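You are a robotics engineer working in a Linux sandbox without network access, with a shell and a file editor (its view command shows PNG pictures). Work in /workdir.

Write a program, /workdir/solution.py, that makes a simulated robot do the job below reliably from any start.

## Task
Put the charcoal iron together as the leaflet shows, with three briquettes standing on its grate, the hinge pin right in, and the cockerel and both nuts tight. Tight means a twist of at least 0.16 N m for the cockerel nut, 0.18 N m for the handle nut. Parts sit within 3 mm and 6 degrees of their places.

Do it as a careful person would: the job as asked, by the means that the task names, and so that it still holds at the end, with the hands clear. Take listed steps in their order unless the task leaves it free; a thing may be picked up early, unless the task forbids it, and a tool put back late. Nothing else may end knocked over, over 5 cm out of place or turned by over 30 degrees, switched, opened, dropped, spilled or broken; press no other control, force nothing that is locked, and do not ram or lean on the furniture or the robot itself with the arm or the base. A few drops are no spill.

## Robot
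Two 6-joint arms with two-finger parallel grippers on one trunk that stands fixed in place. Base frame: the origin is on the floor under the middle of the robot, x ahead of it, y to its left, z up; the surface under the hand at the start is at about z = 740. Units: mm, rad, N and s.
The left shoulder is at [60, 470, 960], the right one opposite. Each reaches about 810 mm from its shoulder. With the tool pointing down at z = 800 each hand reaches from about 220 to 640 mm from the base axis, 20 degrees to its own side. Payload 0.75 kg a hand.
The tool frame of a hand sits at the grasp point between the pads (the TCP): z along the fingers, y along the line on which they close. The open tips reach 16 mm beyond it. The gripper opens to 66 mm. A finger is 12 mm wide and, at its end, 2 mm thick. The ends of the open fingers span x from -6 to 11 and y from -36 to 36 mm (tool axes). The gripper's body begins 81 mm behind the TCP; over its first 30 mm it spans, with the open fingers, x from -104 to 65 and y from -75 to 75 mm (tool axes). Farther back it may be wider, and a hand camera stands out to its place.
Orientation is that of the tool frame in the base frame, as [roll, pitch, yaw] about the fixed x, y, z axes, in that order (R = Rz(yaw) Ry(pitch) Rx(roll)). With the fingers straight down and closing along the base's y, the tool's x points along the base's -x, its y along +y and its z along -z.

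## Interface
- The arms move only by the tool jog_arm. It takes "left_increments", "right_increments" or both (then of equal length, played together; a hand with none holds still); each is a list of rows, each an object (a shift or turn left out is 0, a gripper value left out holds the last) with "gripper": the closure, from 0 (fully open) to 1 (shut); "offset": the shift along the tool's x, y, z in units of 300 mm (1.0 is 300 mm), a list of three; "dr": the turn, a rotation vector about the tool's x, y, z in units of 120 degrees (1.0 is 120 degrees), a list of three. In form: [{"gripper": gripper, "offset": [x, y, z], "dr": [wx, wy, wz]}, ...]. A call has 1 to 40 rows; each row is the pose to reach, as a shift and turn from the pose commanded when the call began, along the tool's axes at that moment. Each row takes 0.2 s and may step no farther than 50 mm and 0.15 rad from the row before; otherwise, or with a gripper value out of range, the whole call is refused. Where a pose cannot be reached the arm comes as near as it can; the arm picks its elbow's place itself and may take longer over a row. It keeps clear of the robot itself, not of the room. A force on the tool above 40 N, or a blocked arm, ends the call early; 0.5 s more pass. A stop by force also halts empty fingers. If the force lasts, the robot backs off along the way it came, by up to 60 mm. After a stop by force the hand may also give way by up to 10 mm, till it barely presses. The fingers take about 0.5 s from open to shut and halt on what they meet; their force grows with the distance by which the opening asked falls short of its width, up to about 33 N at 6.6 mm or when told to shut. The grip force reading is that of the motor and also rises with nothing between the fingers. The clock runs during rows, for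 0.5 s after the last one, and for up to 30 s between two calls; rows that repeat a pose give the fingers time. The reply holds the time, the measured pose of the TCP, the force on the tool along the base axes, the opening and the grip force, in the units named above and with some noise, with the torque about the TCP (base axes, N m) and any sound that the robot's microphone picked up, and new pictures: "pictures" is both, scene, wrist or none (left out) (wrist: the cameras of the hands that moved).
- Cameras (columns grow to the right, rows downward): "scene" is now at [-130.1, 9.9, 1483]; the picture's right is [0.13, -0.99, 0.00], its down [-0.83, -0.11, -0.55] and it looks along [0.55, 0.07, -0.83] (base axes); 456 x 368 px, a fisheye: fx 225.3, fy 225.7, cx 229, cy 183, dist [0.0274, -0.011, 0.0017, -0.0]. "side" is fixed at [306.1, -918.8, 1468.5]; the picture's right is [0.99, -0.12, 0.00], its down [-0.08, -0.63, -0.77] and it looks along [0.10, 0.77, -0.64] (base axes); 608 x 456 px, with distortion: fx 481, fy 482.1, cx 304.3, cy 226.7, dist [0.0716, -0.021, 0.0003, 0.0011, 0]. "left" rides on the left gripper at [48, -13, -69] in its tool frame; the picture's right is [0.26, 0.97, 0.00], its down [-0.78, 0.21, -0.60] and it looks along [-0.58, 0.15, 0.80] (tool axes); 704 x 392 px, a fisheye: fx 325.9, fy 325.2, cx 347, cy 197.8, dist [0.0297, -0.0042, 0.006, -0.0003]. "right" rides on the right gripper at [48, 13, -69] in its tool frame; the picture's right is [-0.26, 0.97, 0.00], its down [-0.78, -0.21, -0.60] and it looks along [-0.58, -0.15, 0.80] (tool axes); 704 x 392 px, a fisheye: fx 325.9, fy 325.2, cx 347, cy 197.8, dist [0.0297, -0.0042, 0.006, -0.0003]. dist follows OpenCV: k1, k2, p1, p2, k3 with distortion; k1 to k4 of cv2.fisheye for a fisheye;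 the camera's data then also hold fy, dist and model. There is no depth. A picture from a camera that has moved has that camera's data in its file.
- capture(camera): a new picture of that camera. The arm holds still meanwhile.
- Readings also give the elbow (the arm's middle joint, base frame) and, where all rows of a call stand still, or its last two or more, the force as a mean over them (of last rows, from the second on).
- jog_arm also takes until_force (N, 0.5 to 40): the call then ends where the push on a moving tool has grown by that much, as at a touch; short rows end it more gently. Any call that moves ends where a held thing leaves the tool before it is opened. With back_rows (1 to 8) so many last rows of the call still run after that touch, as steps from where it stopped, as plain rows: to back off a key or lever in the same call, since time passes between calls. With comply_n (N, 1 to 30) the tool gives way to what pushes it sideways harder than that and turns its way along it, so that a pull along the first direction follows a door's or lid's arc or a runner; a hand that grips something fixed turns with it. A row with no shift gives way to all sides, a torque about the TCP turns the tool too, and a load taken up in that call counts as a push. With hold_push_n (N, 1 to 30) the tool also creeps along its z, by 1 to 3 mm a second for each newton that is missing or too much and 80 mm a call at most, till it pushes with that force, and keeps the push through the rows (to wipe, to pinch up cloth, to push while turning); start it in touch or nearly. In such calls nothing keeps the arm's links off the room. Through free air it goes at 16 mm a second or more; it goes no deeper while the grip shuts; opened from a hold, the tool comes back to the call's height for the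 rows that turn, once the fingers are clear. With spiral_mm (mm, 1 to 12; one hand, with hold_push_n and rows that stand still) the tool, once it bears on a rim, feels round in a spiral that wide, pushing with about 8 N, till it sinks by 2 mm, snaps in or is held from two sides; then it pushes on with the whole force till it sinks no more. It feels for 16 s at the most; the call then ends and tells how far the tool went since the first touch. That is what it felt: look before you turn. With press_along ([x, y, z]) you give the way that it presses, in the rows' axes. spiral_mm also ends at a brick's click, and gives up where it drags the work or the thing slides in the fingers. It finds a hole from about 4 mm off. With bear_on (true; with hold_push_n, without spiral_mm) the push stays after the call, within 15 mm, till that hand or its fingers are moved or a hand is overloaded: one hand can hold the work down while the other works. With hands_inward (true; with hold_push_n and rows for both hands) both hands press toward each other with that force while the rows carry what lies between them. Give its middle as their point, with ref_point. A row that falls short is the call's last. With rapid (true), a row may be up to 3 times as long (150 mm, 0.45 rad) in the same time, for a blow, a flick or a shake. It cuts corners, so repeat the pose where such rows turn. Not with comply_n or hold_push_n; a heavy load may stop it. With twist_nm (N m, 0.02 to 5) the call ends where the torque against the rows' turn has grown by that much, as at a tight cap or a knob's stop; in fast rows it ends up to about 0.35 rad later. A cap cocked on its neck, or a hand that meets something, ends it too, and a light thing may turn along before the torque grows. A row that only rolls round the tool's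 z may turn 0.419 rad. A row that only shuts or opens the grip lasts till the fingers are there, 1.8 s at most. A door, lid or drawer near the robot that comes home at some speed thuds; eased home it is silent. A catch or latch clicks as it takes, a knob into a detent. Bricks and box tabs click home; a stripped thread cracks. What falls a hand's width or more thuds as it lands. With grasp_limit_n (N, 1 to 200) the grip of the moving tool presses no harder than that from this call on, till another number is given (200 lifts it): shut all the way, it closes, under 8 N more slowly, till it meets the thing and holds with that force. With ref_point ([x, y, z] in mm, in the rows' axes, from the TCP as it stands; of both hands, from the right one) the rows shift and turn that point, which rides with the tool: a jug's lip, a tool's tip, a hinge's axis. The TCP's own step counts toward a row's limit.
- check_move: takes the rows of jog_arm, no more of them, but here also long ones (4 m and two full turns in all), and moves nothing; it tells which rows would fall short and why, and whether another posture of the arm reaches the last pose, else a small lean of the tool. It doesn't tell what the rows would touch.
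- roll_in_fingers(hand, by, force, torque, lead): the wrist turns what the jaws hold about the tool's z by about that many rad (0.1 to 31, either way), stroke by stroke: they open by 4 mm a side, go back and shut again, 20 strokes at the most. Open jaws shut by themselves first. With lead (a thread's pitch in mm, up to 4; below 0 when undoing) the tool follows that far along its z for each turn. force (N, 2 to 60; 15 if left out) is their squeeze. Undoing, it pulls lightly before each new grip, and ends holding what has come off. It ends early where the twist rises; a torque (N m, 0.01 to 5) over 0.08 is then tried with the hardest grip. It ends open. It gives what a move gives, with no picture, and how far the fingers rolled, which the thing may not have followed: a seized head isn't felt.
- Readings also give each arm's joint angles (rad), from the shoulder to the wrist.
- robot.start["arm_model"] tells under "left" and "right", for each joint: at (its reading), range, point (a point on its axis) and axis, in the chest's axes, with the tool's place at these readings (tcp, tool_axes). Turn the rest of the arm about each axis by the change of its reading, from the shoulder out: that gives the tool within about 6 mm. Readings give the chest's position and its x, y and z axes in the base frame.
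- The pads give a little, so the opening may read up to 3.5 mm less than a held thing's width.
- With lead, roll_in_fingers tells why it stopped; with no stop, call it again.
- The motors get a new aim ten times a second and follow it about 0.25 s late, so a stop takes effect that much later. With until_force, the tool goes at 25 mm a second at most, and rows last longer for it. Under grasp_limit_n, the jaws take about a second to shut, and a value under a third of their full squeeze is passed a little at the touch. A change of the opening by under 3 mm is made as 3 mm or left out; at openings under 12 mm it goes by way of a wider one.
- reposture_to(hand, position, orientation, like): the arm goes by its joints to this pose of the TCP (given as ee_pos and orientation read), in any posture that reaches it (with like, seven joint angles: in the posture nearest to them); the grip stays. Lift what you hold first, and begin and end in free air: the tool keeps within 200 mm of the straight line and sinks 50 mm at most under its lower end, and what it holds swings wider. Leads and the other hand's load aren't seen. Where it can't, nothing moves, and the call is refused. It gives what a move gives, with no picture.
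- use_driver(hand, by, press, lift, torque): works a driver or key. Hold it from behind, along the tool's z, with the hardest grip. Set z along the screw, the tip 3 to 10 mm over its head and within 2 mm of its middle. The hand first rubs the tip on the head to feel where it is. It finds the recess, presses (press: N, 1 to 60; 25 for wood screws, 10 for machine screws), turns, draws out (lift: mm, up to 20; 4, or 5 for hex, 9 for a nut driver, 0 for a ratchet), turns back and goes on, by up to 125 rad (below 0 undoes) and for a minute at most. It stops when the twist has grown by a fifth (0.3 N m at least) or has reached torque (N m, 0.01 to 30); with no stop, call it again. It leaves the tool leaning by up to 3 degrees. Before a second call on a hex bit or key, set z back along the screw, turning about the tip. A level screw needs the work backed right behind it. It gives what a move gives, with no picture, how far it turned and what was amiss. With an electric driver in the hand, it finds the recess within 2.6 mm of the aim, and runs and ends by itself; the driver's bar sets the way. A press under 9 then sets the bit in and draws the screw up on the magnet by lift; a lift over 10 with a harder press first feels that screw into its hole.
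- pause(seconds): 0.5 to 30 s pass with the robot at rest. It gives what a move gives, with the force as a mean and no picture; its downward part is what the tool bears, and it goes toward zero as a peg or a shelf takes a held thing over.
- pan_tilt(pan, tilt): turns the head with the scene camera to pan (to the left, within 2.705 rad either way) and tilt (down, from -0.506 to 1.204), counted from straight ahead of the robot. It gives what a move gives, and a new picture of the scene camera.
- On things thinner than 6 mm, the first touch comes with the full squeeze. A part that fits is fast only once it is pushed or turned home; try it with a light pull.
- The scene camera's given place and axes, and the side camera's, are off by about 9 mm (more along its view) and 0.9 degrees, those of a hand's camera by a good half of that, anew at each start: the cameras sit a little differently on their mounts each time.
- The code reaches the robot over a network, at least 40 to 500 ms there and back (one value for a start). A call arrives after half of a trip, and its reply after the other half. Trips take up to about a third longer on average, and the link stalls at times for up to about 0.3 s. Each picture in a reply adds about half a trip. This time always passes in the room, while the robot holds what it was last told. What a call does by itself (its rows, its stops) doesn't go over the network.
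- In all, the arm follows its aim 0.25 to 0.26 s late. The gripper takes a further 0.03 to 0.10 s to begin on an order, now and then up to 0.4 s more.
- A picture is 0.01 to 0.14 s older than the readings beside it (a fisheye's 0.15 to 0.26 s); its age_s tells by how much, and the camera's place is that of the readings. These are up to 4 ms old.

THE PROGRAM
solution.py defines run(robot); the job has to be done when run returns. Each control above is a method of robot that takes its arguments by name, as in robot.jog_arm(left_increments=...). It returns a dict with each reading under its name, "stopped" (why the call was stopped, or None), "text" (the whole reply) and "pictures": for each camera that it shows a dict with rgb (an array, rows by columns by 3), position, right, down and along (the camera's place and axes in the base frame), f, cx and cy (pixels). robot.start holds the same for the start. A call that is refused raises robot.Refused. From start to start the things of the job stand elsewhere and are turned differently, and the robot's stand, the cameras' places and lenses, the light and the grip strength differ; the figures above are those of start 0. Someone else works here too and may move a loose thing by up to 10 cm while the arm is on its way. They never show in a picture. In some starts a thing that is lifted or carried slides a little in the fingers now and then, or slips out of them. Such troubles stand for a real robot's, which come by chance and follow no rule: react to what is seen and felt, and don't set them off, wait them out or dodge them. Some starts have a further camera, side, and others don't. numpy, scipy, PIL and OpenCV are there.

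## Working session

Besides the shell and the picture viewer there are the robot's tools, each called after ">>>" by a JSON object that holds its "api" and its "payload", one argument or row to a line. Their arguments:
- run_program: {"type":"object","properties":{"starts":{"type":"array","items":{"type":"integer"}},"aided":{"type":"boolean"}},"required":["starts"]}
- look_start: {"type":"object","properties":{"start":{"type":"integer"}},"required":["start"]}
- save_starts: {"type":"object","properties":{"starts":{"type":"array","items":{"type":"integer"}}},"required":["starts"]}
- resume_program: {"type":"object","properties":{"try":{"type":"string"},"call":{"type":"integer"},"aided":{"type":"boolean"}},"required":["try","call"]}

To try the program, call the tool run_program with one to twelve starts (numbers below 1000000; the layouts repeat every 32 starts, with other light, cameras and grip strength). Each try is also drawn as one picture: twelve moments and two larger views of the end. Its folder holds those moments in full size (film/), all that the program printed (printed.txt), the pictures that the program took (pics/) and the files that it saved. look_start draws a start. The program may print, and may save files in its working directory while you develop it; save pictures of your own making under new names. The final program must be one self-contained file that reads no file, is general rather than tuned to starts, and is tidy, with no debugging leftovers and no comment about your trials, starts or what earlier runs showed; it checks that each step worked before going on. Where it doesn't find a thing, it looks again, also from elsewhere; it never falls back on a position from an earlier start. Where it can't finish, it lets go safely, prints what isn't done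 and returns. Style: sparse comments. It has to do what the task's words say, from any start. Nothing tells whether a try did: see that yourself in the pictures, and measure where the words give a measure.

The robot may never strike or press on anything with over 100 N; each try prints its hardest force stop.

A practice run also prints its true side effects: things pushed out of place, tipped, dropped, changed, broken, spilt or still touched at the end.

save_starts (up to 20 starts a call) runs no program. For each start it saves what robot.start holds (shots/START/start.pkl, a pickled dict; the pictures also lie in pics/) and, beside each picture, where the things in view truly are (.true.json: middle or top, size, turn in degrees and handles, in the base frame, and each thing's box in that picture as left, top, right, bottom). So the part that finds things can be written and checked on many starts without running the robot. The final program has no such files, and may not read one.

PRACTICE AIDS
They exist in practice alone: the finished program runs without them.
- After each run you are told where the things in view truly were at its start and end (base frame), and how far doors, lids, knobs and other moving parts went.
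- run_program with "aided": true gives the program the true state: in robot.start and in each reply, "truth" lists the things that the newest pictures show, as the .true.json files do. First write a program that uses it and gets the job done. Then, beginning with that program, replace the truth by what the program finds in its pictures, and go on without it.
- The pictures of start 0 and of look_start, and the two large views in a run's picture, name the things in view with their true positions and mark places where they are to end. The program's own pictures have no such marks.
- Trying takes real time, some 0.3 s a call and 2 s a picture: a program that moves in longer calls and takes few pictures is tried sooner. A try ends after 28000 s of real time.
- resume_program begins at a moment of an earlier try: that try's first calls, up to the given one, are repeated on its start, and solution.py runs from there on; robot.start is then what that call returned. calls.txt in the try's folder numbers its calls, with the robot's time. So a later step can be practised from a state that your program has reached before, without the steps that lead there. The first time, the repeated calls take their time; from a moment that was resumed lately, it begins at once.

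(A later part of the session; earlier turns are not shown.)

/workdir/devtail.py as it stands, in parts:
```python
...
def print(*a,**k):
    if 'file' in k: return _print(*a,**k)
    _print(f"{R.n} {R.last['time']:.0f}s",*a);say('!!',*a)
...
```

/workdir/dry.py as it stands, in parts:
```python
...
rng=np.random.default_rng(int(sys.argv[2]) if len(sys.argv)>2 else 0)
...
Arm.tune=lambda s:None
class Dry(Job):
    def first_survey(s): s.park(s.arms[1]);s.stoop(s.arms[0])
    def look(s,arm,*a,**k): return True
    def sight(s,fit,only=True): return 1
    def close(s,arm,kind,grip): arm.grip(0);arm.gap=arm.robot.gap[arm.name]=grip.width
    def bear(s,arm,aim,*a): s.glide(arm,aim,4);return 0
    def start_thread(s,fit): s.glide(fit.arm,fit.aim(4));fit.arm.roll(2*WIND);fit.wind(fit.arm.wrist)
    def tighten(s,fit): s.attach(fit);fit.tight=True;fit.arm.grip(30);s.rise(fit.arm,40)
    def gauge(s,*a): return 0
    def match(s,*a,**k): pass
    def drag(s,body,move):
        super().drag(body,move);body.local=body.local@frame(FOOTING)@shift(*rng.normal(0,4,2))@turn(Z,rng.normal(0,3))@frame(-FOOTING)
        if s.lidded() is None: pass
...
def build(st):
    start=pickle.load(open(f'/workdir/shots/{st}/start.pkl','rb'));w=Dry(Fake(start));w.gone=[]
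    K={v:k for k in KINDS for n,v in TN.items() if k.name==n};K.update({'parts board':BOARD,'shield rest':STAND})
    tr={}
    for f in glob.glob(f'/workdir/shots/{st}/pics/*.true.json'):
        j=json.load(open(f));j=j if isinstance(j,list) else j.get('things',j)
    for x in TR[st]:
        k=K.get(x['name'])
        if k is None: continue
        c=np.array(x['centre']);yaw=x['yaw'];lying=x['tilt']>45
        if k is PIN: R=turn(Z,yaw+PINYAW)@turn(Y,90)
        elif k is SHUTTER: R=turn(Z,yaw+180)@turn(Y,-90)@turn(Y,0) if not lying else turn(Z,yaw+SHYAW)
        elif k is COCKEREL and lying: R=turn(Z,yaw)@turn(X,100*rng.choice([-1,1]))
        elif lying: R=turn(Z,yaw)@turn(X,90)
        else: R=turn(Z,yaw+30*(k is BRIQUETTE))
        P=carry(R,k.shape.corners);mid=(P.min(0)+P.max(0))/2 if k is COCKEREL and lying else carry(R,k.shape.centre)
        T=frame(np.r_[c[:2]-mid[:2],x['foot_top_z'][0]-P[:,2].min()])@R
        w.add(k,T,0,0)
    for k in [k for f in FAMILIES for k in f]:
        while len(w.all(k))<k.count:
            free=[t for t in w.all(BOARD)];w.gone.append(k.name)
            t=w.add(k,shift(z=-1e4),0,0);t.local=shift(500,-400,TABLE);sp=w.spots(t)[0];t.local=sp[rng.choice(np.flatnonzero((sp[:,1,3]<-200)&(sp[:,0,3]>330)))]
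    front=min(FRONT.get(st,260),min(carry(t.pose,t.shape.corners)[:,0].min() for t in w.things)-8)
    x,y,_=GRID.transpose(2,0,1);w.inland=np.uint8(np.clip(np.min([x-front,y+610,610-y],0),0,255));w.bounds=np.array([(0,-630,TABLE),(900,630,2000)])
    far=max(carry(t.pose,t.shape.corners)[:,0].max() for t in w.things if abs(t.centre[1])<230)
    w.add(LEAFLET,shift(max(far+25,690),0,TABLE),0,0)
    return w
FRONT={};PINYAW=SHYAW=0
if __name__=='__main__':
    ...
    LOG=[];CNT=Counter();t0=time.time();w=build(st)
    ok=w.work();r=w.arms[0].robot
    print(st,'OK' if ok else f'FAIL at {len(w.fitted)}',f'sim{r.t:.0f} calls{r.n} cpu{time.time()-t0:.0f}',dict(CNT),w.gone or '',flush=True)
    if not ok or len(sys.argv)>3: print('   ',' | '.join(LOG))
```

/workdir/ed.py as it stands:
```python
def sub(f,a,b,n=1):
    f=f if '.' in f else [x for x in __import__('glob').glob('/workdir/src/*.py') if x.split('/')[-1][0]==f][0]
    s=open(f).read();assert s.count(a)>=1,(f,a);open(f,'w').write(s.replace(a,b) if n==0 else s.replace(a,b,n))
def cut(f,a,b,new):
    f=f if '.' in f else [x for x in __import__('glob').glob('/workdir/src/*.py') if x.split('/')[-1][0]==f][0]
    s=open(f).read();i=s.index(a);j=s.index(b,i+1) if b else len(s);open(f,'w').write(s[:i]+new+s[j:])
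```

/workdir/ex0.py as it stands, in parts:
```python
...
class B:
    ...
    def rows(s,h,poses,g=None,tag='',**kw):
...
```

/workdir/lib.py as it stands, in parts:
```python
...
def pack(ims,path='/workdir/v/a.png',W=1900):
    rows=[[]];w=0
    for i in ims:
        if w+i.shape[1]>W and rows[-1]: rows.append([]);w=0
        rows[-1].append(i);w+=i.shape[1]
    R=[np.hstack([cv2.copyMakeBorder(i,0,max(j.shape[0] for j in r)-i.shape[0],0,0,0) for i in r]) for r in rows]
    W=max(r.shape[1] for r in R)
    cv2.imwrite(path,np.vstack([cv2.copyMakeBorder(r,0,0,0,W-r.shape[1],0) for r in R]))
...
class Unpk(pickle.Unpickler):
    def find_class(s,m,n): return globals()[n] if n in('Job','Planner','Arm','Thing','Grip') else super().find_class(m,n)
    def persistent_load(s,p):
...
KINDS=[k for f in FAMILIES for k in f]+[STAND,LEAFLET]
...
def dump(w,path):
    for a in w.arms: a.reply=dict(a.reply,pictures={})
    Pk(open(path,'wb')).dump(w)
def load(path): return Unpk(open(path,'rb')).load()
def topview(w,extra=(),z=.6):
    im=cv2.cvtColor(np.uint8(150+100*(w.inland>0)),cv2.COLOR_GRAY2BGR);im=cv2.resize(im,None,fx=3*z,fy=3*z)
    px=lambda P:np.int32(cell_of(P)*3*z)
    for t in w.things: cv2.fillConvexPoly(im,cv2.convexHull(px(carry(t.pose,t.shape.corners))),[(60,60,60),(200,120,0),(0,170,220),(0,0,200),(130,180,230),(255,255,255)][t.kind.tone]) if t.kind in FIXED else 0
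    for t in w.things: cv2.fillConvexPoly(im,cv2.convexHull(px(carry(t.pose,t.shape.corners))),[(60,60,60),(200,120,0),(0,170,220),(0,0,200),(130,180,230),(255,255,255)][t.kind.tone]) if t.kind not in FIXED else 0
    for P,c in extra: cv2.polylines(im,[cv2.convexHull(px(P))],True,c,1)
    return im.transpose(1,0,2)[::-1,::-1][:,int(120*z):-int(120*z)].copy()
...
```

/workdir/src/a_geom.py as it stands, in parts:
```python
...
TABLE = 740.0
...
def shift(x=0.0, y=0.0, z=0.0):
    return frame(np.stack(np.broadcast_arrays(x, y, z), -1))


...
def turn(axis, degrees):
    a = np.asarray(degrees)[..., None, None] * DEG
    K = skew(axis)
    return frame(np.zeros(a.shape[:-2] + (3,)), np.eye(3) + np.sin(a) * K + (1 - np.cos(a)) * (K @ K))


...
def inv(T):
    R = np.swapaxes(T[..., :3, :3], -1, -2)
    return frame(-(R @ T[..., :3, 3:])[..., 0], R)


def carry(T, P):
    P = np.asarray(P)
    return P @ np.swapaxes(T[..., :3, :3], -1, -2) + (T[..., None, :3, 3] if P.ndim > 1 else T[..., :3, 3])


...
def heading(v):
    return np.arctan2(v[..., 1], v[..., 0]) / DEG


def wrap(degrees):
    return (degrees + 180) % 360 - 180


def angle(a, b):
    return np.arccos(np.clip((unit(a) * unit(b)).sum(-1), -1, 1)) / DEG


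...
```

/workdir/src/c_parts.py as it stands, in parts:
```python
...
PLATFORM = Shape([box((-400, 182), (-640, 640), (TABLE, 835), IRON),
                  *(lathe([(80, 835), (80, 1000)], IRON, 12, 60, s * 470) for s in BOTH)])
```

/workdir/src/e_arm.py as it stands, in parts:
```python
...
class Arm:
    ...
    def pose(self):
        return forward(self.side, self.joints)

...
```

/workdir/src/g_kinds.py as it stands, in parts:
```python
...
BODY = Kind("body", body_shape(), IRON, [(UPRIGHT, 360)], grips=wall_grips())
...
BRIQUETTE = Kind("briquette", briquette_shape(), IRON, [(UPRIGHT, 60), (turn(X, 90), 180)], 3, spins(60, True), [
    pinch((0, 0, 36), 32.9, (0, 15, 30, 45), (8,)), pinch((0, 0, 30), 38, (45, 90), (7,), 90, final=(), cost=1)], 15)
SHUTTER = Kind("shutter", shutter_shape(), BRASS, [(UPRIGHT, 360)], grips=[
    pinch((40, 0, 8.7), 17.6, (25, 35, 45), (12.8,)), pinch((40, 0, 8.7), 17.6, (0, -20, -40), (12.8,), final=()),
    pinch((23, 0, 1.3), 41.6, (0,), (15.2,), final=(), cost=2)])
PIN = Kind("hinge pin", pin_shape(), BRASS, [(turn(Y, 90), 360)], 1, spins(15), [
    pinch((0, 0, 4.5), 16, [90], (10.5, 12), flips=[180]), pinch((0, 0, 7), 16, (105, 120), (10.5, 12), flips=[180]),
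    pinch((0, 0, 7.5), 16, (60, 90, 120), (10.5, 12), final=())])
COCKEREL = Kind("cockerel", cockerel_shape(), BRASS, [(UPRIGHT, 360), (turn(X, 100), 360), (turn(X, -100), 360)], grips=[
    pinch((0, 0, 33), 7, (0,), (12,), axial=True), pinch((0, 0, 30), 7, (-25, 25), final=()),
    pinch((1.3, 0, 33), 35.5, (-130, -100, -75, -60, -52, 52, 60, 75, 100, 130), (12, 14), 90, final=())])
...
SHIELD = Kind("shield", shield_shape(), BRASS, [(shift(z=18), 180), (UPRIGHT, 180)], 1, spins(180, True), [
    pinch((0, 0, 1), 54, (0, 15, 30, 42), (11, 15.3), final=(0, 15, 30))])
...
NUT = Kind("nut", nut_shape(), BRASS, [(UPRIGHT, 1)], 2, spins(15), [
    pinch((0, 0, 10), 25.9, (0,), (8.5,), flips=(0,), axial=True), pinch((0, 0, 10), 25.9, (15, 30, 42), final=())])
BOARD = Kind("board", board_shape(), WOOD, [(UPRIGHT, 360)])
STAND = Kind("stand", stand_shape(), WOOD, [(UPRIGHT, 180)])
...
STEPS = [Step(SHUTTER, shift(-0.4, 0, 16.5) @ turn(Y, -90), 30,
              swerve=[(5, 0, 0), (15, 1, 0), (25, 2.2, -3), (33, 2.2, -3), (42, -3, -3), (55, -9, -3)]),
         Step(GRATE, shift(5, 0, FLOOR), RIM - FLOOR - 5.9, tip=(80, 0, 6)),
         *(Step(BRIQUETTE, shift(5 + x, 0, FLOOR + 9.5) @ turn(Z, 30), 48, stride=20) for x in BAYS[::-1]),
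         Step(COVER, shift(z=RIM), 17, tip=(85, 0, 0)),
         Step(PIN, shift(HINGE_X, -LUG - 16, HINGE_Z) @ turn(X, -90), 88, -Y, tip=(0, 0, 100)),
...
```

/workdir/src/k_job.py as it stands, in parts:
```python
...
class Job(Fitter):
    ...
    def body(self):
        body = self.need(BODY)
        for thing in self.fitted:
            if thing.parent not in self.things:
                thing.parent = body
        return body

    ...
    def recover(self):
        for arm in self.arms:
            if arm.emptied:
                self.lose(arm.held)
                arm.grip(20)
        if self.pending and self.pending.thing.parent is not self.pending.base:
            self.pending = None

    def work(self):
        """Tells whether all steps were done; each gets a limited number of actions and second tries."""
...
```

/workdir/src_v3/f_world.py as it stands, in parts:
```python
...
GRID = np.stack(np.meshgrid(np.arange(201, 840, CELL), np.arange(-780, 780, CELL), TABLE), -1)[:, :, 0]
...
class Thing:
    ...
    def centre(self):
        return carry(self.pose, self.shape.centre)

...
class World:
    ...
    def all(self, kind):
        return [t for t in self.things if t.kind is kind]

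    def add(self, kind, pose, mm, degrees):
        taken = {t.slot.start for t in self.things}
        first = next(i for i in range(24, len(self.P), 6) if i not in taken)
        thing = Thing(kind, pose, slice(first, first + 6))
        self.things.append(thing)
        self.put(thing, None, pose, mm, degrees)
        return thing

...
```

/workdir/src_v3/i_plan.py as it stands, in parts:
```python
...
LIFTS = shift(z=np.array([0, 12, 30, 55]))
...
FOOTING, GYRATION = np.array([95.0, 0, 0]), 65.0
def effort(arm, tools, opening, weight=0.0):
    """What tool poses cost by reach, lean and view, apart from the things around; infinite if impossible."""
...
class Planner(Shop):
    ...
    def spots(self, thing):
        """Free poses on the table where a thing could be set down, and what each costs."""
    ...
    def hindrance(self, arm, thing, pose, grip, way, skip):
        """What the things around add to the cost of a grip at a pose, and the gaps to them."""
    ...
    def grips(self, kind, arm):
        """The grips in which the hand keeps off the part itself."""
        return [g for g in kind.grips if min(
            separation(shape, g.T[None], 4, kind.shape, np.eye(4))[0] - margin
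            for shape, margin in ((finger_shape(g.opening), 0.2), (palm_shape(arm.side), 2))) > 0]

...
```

```bash
cd /workdir; export OMP_NUM_THREADS=1; python3 - <<'E'
exec(open('/workdir/lib.py').read())
for st in (1,2,4,5,6,8,9,12,15,18,23,27):
    w=load(f'worlds/{st}.pkl');b=w.all(BOARD)[0];p=w.all(PIN)[0]
    print(st,carry(inv(b.pose),p.centre).round(),wrap(heading(p.pose[:,2])-heading(b.pose[:,0])).round(),[carry(inv(b.pose),n.centre).round() for n in w.all(NUT)+w.all(SHUTTER)+w.all(COCKEREL)],w.all(SHIELD)[0].centre[2].round())
E
```

```text
1 [ 41. -70.  17.] 0.0 [array([  -0., -177.,    8.]), array([ 131., -213.,    8.]), array([151., 203.,   6.]), array([-112.,   54.,   10.])] 759.0
2 [ 40. -70.  17.] 0.0 [array([ 148., -103.,    7.]), array([ 269., -143.,    7.]), array([247., 122.,   6.]), array([-108.,  -77.,    9.])] 759.0
4 [ 40. -70.  17.] 1.0 [array([ 167., -145.,    7.]), array([  57., -204.,    8.]), array([255., 152.,   6.]), array([-40.,  59.,  17.])] 759.0
5 [ 41. -70.  18.] -0.0 [array([ 186., -178.,    7.]), array([219., -97.,   7.]), array([-103.,  146.,    7.]), array([  2., 117.,  12.])] 759.0
6 [ 40. -69.  17.] 1.0 [array([ 206., -117.,    7.]), array([ 187., -229.,    8.]), array([  26., -214.,    6.]), array([-8., 50., 17.])] 759.0
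8 [ 41. -70.  18.] 0.0 [array([  95., -176.,    7.]), array([ 187., -141.,    7.]), array([ 26., 239.,   6.]), array([ -86., -138.,   14.])] 759.0
9 [ 41. -70.  17.] 0.0 [array([-124., -174.,    8.]), array([324., -86.,   7.]), array([210., 108.,   6.]), array([ -62., -240.,    9.])] 759.0
12 [ 41. -70.  17.] -0.0 [array([ 111., -241.,    8.]), array([ 115., -125.,    8.]), array([  31., -169.,    6.]), array([ -86., -120.,   12.])] 758.0
15 [ 41. -69.  17.] 1.0 [array([ 191., -160.,    7.]), array([  35., -171.,    8.]), array([-147.,  110.,    6.]), array([ -58., -190.,    9.])] 759.0
18 [ 41. -70.  17.] -0.0 [array([  69., -168.,    8.]), array([ 229., -116.,    8.]), array([  5., 125.,  14.]), array([  -1., -139.,   13.])] 759.0
23 [ 41. -70.  17.] -0.0 [array([293., -62.,   8.]), array([ 234., -158.,    8.]), array([-35., 142.,  11.]), array([ -47., -214.,    8.])] 759.0
27 [ 40. -69.  16.] 1.0 [array([ 126., -210.,    7.]), array([ 185., -156.,    7.]), array([-40., 285.,   6.]), array([ -74., -150.,   10.])] 760.0
```

```bash
cd /workdir; export OMP_NUM_THREADS=1; python3 - <<'E'
from ed import *
cut('dry.py',"        if k is PIN: R=","        P=carry(R","""        if k is PIN:
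            R=turn(Z,yaw+90)@turn(Y,90);w.add(BOARD,shift(*c[:2],TABLE)@turn(Z,yaw+90)@shift(-41,70),0,0)
        elif k is SHUTTER: R=turn(Z,yaw+180)
        elif k is COCKEREL: R=turn(Z,yaw+177)@turn(X,rng.choice([-1,1])*x['tilt'])
        elif lying: R=turn(Z,yaw)@turn(X,90)
        else: R=turn(Z,yaw+30*(k is BRIQUETTE))
        if k is SHIELD: w.add(STAND,shift(*c[:2],TABLE)@turn(Z,yaw),0,0)
""")
cut('dry.py',"    front=min(FRONT","    far=max(","""    P=np.concatenate([carry(t.pose,t.shape.corners) for t in w.things]);front=min(P[:,0].min()-10,290);left=min(max(P[:,1].max()+15,545),745);right=min(left-1285,P[:,1].min()-15)
    x,y,_=GRID.transpose(2,0,1);w.inland=np.uint8(np.clip(np.min([x-front,y-right,left-y],0),0,255));w.bounds=np.array([(0,right-20,TABLE),(900,left+20,2000)])
""")
sub('dry.py',"t=w.add(k,shift(z=-1e4),0,0);t.local=shift(500,-400,TABLE);sp=w.spots(t)[0];t.local=sp[rng.choice(np.flatnonzero((sp[:,1,3]<-200)&(sp[:,0,3]>330)))]","t=w.add(k,shift(500,-400,TABLE),0,0);sp=w.spots(t)[0];t.local=sp[rng.choice(np.flatnonzero((sp[:,1,3]<-400)&(sp[:,0,3]>450)))]")
sub('dry.py',"w.gone.append(k.name)","pass")
E
(timeout 500 python3 dry.py 0,1,2 0 v > dry0.txt 2>&1 &  timeout 500 python3 dry.py 3,4,5 0 v > dry1.txt 2>&1; wait); cat dry0.txt dry1.txt | cut -c1-1200
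```

```text
Trying again: no way was found to bring the shutter to its seat
Trying again: no way was found to bring the shutter to its seat
Trying again: no way was found to bring the shutter to its seat
Trying again: no way was found to bring the shutter to its seat
Trying again: no way was found to bring the shutter to its seat
Trying again: no way was found to bring the shutter to its seat
Trying again: no way was found to bring the shutter to its seat
Trying again: no way was found to bring the shutter to its seat
0 FAIL at 0 sim190 calls83 cpu121 {'drag': 4, 'put grate': 1, 'put lid': 1} 
    D479,-11,-55 | grate:l15 l15 | grate:l15 l15 | lid:l0 l0 | lid:l0 l0 | D383,64,-5 | D298,108,90 | D328,107,92 | shutt:NONE | shutt:NONE | shutt:NONE | shutt:NONE | shutt:NONE | shutt:NONE | shutt:NONE | shutt:NONE
Trying again: no way was found to bring the cockerel to its seat
Trying again: no way was found to bring the cockerel to its seat
Trying again: no way was found to bring the cockerel to its seat
Trying again: no way was found to bring the cockerel to its seat
Trying again: no way was found to bring the cockerel to its seat
Trying again: no way was found to bring the cockerel to its seat
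Trying again: no way was found to bring the cockerel to its seat
Trying again: no way was found to bring the cockerel to its seat
1 FAIL at 7 sim668 calls297 cpu92 {'put handle': 2, 'drag': 4, 'put lid': 1, 'put shutter': 1, 'put briquette': 1, 'put long sleeve': 1} 
    handl:r0 r0 | handl:r0 r0 | D414,73,70 | lid:l0 l0 | lid:l0 l0 | D364,91,79 | shutt:r20 r20 r35 r55 | shutt:r20 r20 r35 r55 | shutt:r35 r55 | shutt:r35 r55 | grate:l0 l0 | grate:l0 l0 | briqu:l15 l15 | briqu:l15 l15 | briqu:l0 l0 | briqu:l0 l0 | briqu:l30 l30 l0 l0 | briqu:l30 l30 l0 l0 | briqu:l0 l0 | briqu:l0 l0 | lid:l0 l0 | lid:l0 l0 | D358,61,82 | handl:r15 r15 | handl:r15 r15 | long :r15 r15 | long :r15 r15 | D336,-42,80 | hinge:r0 r15 | hinge:r0 r15 | cocke:NONE | cocke:NONE | cocke:NONE | cocke:NONE | cocke:NONE | cocke:NONE | cocke:NONE | cocke:NONE
Trying again: no way was found to bring the cockerel to its seat
Trying again: no way was found to bring the cockerel to its seat
Trying again: no way was found to bring the cockerel to its seat
Trying again: no way was found to bring the cockerel to its seat
Trying again: no way was found to bring the cockerel to its seat
Trying again: no way was found to bring the cockerel to its seat
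Trying again: no way was found to bring the cockerel to its seat
Trying again: no way was found to bring the cockerel to its seat
2 FAIL at 7 sim689 calls294 cpu87 {'drag': 4, 'put lid': 1, 'put handle': 1, 'put shutter': 1, 'put briquette': 1, 'put short sleeve': 1} 
    D492,95,-23 | lid:l0 l0 | lid:l0 l0 | handl:r15 r15 | handl:r15 r15 | D363,90,80 | shutt:r20 r20 r35 r55 | shutt:r20 r20 r35 r55 | shutt:r35 r55 | shutt:r35 r55 | grate:l0 l0 | grate:l0 l0 | briqu:l15 l15 | briqu:l15 l15 | briqu:l30 l30 l0 l0 | briqu:l30 l30 l0 l0 | briqu:l0 l0 | briqu:l0 l0 | briqu:l0 l0 | briqu:l0 l0 | lid:l0 l0 | lid:l0 l0 | D332,18,80 | short:r0 r0 | short:r0 r0 | D338,-38,81 | hinge:r0 r15 | hinge:r0 r15 | cocke:NONE | cocke:NONE | cocke:NONE | cocke:NONE | cocke:NONE | cocke:NONE | cocke:NONE | cocke:NONE
Trying again: the handle cannot be moved aside
Trying again: the handle cannot be moved aside
Trying again: the handle cannot be moved aside
Trying again: the handle cannot be moved aside
Trying again: the handle cannot be moved aside
Trying again: the handle cannot be moved aside
Trying again: the handle cannot be moved aside
Trying again: the handle cannot be moved aside
3 FAIL at 0 sim35 calls15 cpu82 {'drag': 1} 
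    D453,90,-43 | handl:NONE | handl:NONE | handl:NONE | handl:NONE | handl:NONE | handl:NONE | handl:NONE | handl:NONE
   LIMIT right -0.03 hinge pin
Trying again: no way was found to bring the cockerel to its seat
Trying again: no way was found to bring the cockerel to its seat
Trying again: no way was found to bring the cockerel to its seat
Trying again: no way was found to bring the cockerel to its seat
Trying again: no way was found to bring the cockerel to its seat
Trying again: no way was found to bring the cockerel to its seat
Trying again: no way was found to bring the cockerel to its seat
Trying again: no way was found to bring the cockerel to its seat
4 FAIL at 7 sim577 calls263 cpu94 {'put handle': 1, 'put grate': 1, 'drag': 4, 'put lid': 1, 'put briquette': 1} 
    handl:l0 l0 | handl:l0 l0 | grate:l0 l0 | grate:l0 l0 | D447,45,-25 | lid:l0 l0 | lid:l0 l0 | D361,94,82 | shutt:r35 r55 | shutt:r35 r55 | grate:l0 l0 | grate:l0 l0 | briqu:l15 l15 | briqu:l15 l15 | briqu:l30 l30 l0 l0 | briqu:l30 l30 l0 l0 | briqu:l0 l0 | briqu:l0 l0 | briqu:l15 l15 l0 l0 | briqu:l15 l15 | lid:l0 l0 | lid:l0 l0 | D359,46,80 | D336,-22,80 | hinge:r0 r15 | hinge:r0 r15 | cocke:NONE | cocke:NONE | cocke:NONE | cocke:NONE | cocke:NONE | cocke:NONE | cocke:NONE | cocke:NONE
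Trying again: no way was found to bring the hinge pin to its seat
Trying again: no way was found to bring the hinge pin to its seat
Trying again: no way was found to bring the hinge pin to its seat
Trying again: no way was found to bring the hinge pin to its seat
Trying again: no way was found to bring the hinge pin to its seat
Trying again: no way was found to bring the hinge pin to its seat
Trying again: no way was found to bring the hinge pin to its seat
Trying again: no way was found to bring the hinge pin to its seat
5 FAIL at 6 sim690 calls296 cpu138 {'put grate': 1, 'drag': 3, 'put handle': 1, 'put shutter': 2, 'put briquette': 3, 'put cockerel': 1} 
    grate:l0 l0 | grate:l0 l0 | D443,87,-69 | handl:l0 l0 | handl:l0 l0 | D407,85,-24 | shutt:r0 r0 l25 l25 l35 l55 | shutt:r0 r0 l25 l25 l35 l55 | shutt:l25 l25 l35 l55 | shutt:l25 l25 l35 l55 | shutt:l35 l55 | shutt:l35 l55 | grate:l0 l0 | grate:l0 l0 | briqu:l30 l30 l0 l0 | briqu:l30 l30 l0 l0 | briqu:l0 l0 | briqu:l0 l0 | briqu:l30 l30 l0 l0 | briqu:l30 l30 l0 l0 | briqu:l0 l0 | briqu:l0 l0 | briqu:l30 l30 l0 l0 | briqu:l30 l30 l0 l0 | briqu:l0 l0 | briqu:l0 l0 | lid:l0 l0 | lid:l0 l0 | cocke:r30 r60 | cocke:r30 r60 | D362,-29,-23 | hinge:NONE | hinge:NONE | hinge:NONE | hinge:NONE | hinge:NONE | hinge:NONE | hinge:NONE | hinge:NONE
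```

```bash
cd /workdir; export OMP_NUM_THREADS=1; mkdir -p dw; python3 - <<'E'
from ed import *
cut('dry.py',"    ok=w.work();","    print(st,'OK'","""    ok=w.work();r=w.arms[0].robot
    if not ok:
        w.setbacks=None
        for a in w.arms: a.robot=None
        w.pending=None;w.failures=Counter();dump(w,f'dw/{st}.pkl')
""")
sub('dry.py',"    def first_survey(s):","    def recover(s):\n        super().recover();s.nt=getattr(s,'nt',0)+1\n        if s.nt>2: raise Quit\n    def first_survey(s):")
sub('dry.py',"    ok=w.work();r=w.arms[0].robot","    r=w.arms[0].robot\n    try: ok=w.work()\n    except Quit: ok=False")
sub('dry.py',"class Dry(Job):","class Quit(Exception): pass\nclass Dry(Job):")
sub('dry.py',"FRONT={};","_p=print\ndef print(*a,**k):\n    if a[0]=='Trying again:': LOG.append('!!'+str(a[1]))\n    else: _p(*a,**k)\nFRONT={};")
sub('lib.py',"if n in('Job','Planner','Arm','Thing','Grip') else","if n in('Job','Planner','Arm','Thing','Grip') else Job if n=='Dry' else")
sub('lib.py',"def load(path)","""def why(w,t,pose=None,way=None,top=6):
    pose=t.pose if pose is None else pose;k=t.kind;rows=[]
    for arm in w.arms:
        for g in w.grips(k,arm):
            if way is not None and not g.final: continue
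            c=effort(arm,pose@k.same@g.T,g.opening,k.weight)
            for s in np.argsort(c)[:24]:
                if np.isfinite(c[s]):
                    e,gaps=w.hindrance(arm,t,pose@k.same[s],g,LIFTS if way is None else way,())
                    worst=sorted(gaps.items(),key=lambda x:x[1])[:2]
                    rows.append((c[s]+e if np.isfinite(e) else 99-min(gaps.values(),default=-50),f"{arm.name[0]} g{k.grips.index(g)} w{g.width} lean{angle((pose@k.same[s]@g.T)[:3,2],-Z):.0f} c{c[s]:.1f} e{e:.1f} "+' '.join(f"{'table' if o is None else 'platform' if o is PLATFORM else o.kind.name}{v:.1f}" for o,v in worst)))
    print(' ',k.name,carry(pose,k.shape.centre).round(),len(rows),'options');[print('    ',r[1]) for r in sorted(rows)[:top]]
def load(path)""")
E
(timeout 500 python3 dry.py 0,1,2 > dry0.txt 2>&1 &  timeout 500 python3 dry.py 3,4,5  > dry1.txt 2>&1; wait); cat > why.py <<'E'
exec(open('/workdir/lib.py').read())
ims=[]
for a in sys.argv[1].split(','):
    st,_,name=a.partition(':');w=load(f'dw/{st}.pkl');step=STEPS[len(w.fitted)];body=w.all(BODY)[0];print(st,'body',carry(body.pose,FOOTING).round(),heading(body.pose[:,0]).round(),[a.held and a.held.kind.name for a in w.arms])
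    k=next(k for k in KINDS if k.name.startswith(name)) if name else step.kind;step=next(s for s in STEPS[len(w.fitted):] if s.kind is k)
    for t in w.all(k):
        if t.parent is None: why(w,t,top=4)
    goal=body.pose@step.seat
    if not name: why(w,t,goal,body.pose@step.way@inv(goal),top=3)
    print('  spots',len(w.spots(t)[0]));ims.append(topview(w,[(P,(255,0,255)) for P in w.reserved[-1:]]))
pack(ims)
E
python3 why.py 0,1,2,3:handle,4,5
```

```text
0 body [329. 105. 740.] 85.0 [None, None]
  shutter [ 730. -362.  746.] 0 options
  shutter [320.   4. 780.] 5 options
     r g5 w17.6 lean45 c1.0 e1.1 body2.6 handle21.7
     r g3 w17.6 lean55 c1.2 e0.9 body2.9 handle15.7
     r g4 w17.6 lean45 c1.5 e1.1 body2.7 long sleeve24.4
  spots 1125
1 body [333. -40. 740.] 81.0 [None, None]
  cockerel [ 291. -257.  739.] 0 options
  cockerel [348.  52. 848.] 2 options
     l g1 w7 lean0 c0.3 e0.1 body17.6 lid20.2
     l g0 w7 lean0 c0.3 e1.0 lid2.5 body17.6
  spots 6756
2 body [338. -41. 740.] 83.0 [None, None]
  cockerel [ 283. -376.  739.] 0 options
  cockerel [349.  51. 848.] 2 options
     l g1 w7 lean0 c0.3 e0.1 body17.6 lid20.2
     l g0 w7 lean0 c0.3 e1.0 lid2.5 body17.6
  spots 7401
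3 body [455.  93. 740.] -43.0 [None, None]
  handle [318. 101. 752.] 19 options
     l g12 w23.2 lean42 c1.2 einf platform-3.3 table2.4
     l g13 w23.2 lean42 c1.2 einf platform-4.2 body3.4
     l g1 w23.2 lean0 c0.2 einf body-5.6 table5.6
     l g3 w23.2 lean0 c0.2 einf body-5.6 table5.6
  spots 170
4 body [339. -28. 740.] 79.0 [None, None]
  cockerel [ 349. -240.  747.] 13 options
     r g10 w35.5 lean0 c0.4 einf board-2.7 table2.3
     r g12 w35.5 lean0 c0.3 einf board-2.7 table2.3
     r g17 w35.5 lean25 c1.5 einf board-2.8 table2.4
     r g21 w35.5 lean40 c1.5 einf board-2.9 table1.6
  cockerel [357.  63. 848.] 2 options
     l g1 w7 lean0 c0.3 e0.1 body17.6 lid20.2
     l g0 w7 lean0 c0.3 e1.0 lid2.5 body17.6
  spots 6575
5 body [366. -30. 740.] -26.0 [None, None]
  hinge pin [ 431. -320.  756.] 82 options
     r g13 w16 lean0 c0.3 e0.3 board4.0 table12.0
     r g1 w16 lean0 c0.3 e0.3 board4.0 table12.0
     r g11 w16 lean0 c0.4 e0.3 board4.0 table12.0
     r g12 w16 lean0 c0.3 e0.6 board2.5 table10.5
  hinge pin [266.  12. 826.] 48 options
     r g3 w16 lean33 c0.7 einf lid0.8 platform0.9
     r g5 w16 lean41 c1.1 einf platform0.2 lid1.2
     r g2 w16 lean33 c0.7 einf lid0.1 platform0.4
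  spots 1948
```

View /workdir/v/a.png

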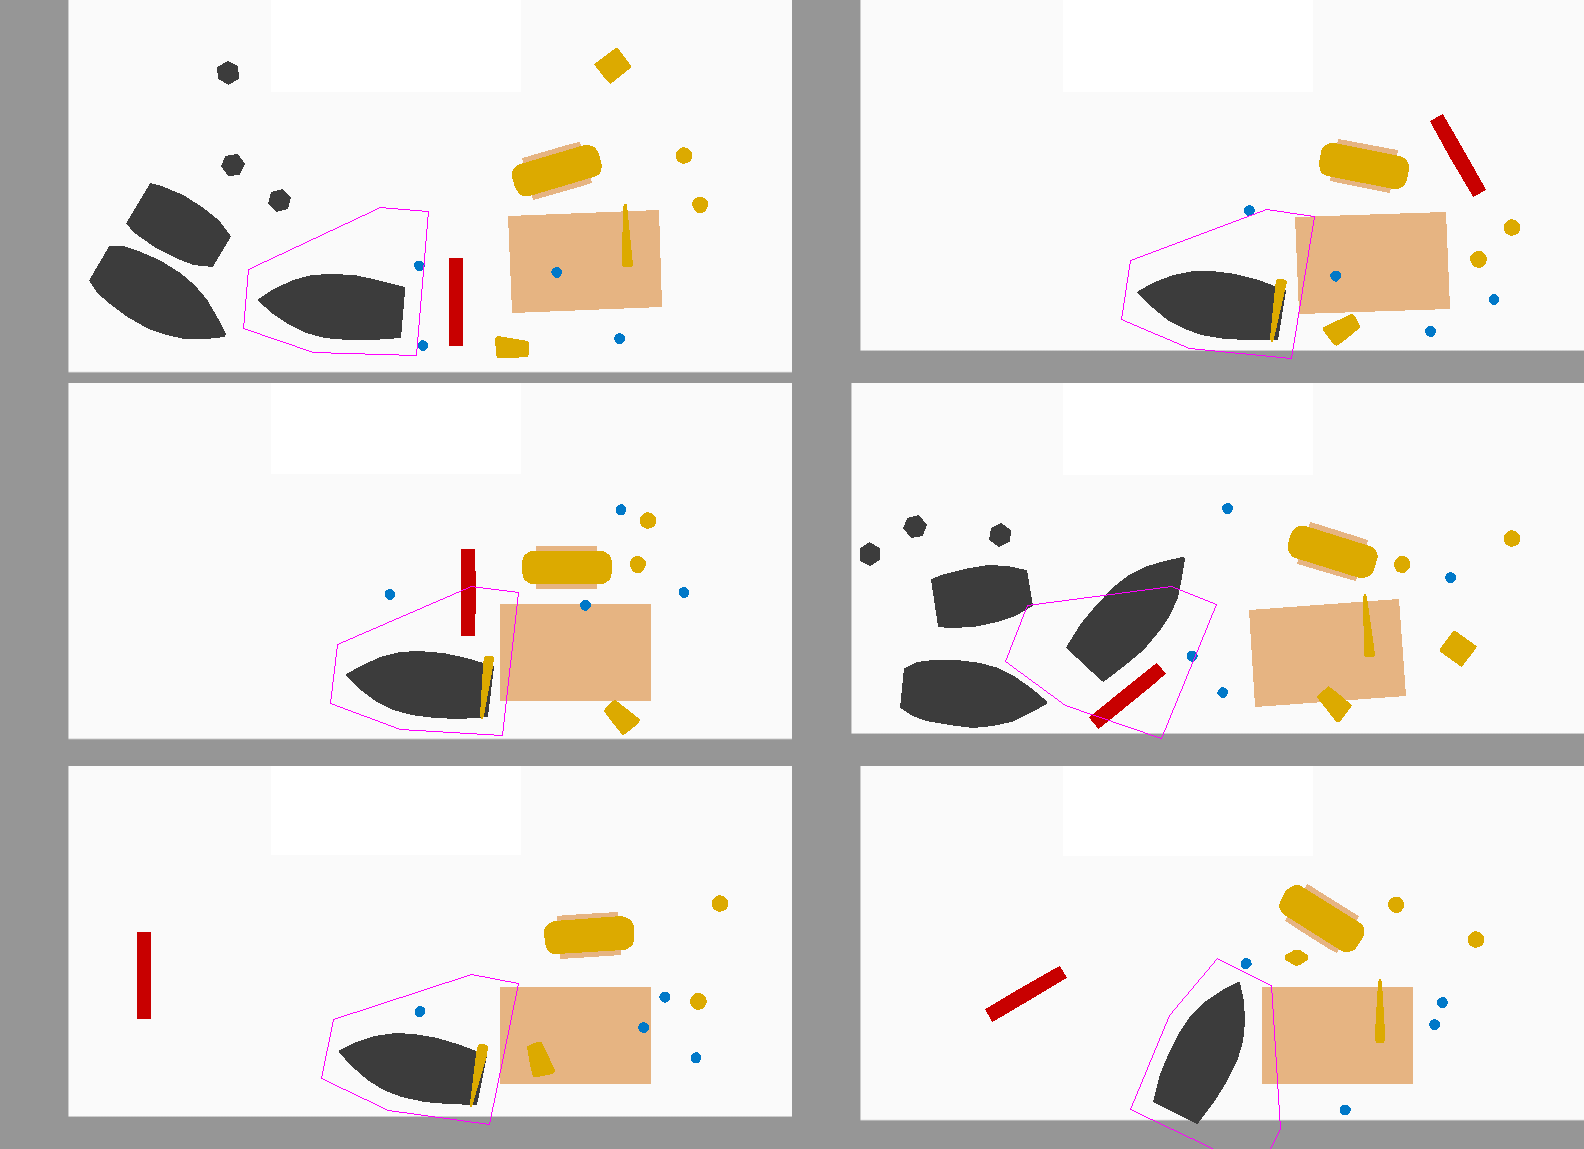

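```bash
cd /workdir && ls && wc -l src/*.py
```

```text
all6.sh
boxfit.py
cam.py
dev.py
devtail.py
dry.py
dry0.txt
dry1.txt
dw
ed.py
ex0.py
kin.pkl
kin.py
lib.py
mk.sh
models.py
ob.pkl
par.json
pics
plot.py
rec.py
runs
sheet.py
shots
show.py
solution.py
speed.py
src
src_v1
src_v2
src_v3
start0
t1.py
t10.py
t11.py
t12.py
t13.py
t14.py
t15.py
t16.py
t17.py
t18.py
t19.py
t2.py
t3.py
t4.py
t5.py
t6.py
t7.py
t8.py
t9.py
truth0.pkl
v
why.py
worlds
x1.py
x2.py
   101 src/a_geom.py
   135 src/b_shape.py
   163 src/c_parts.py
   209 src/d_view.py
   228 src/e_arm.py
   312 src/f_world.py
   119 src/g_kinds.py
   233 src/h_shop.py
   246 src/i_plan.py
   139 src/j_hands.py
   372 src/k_job.py
  2257 total
```

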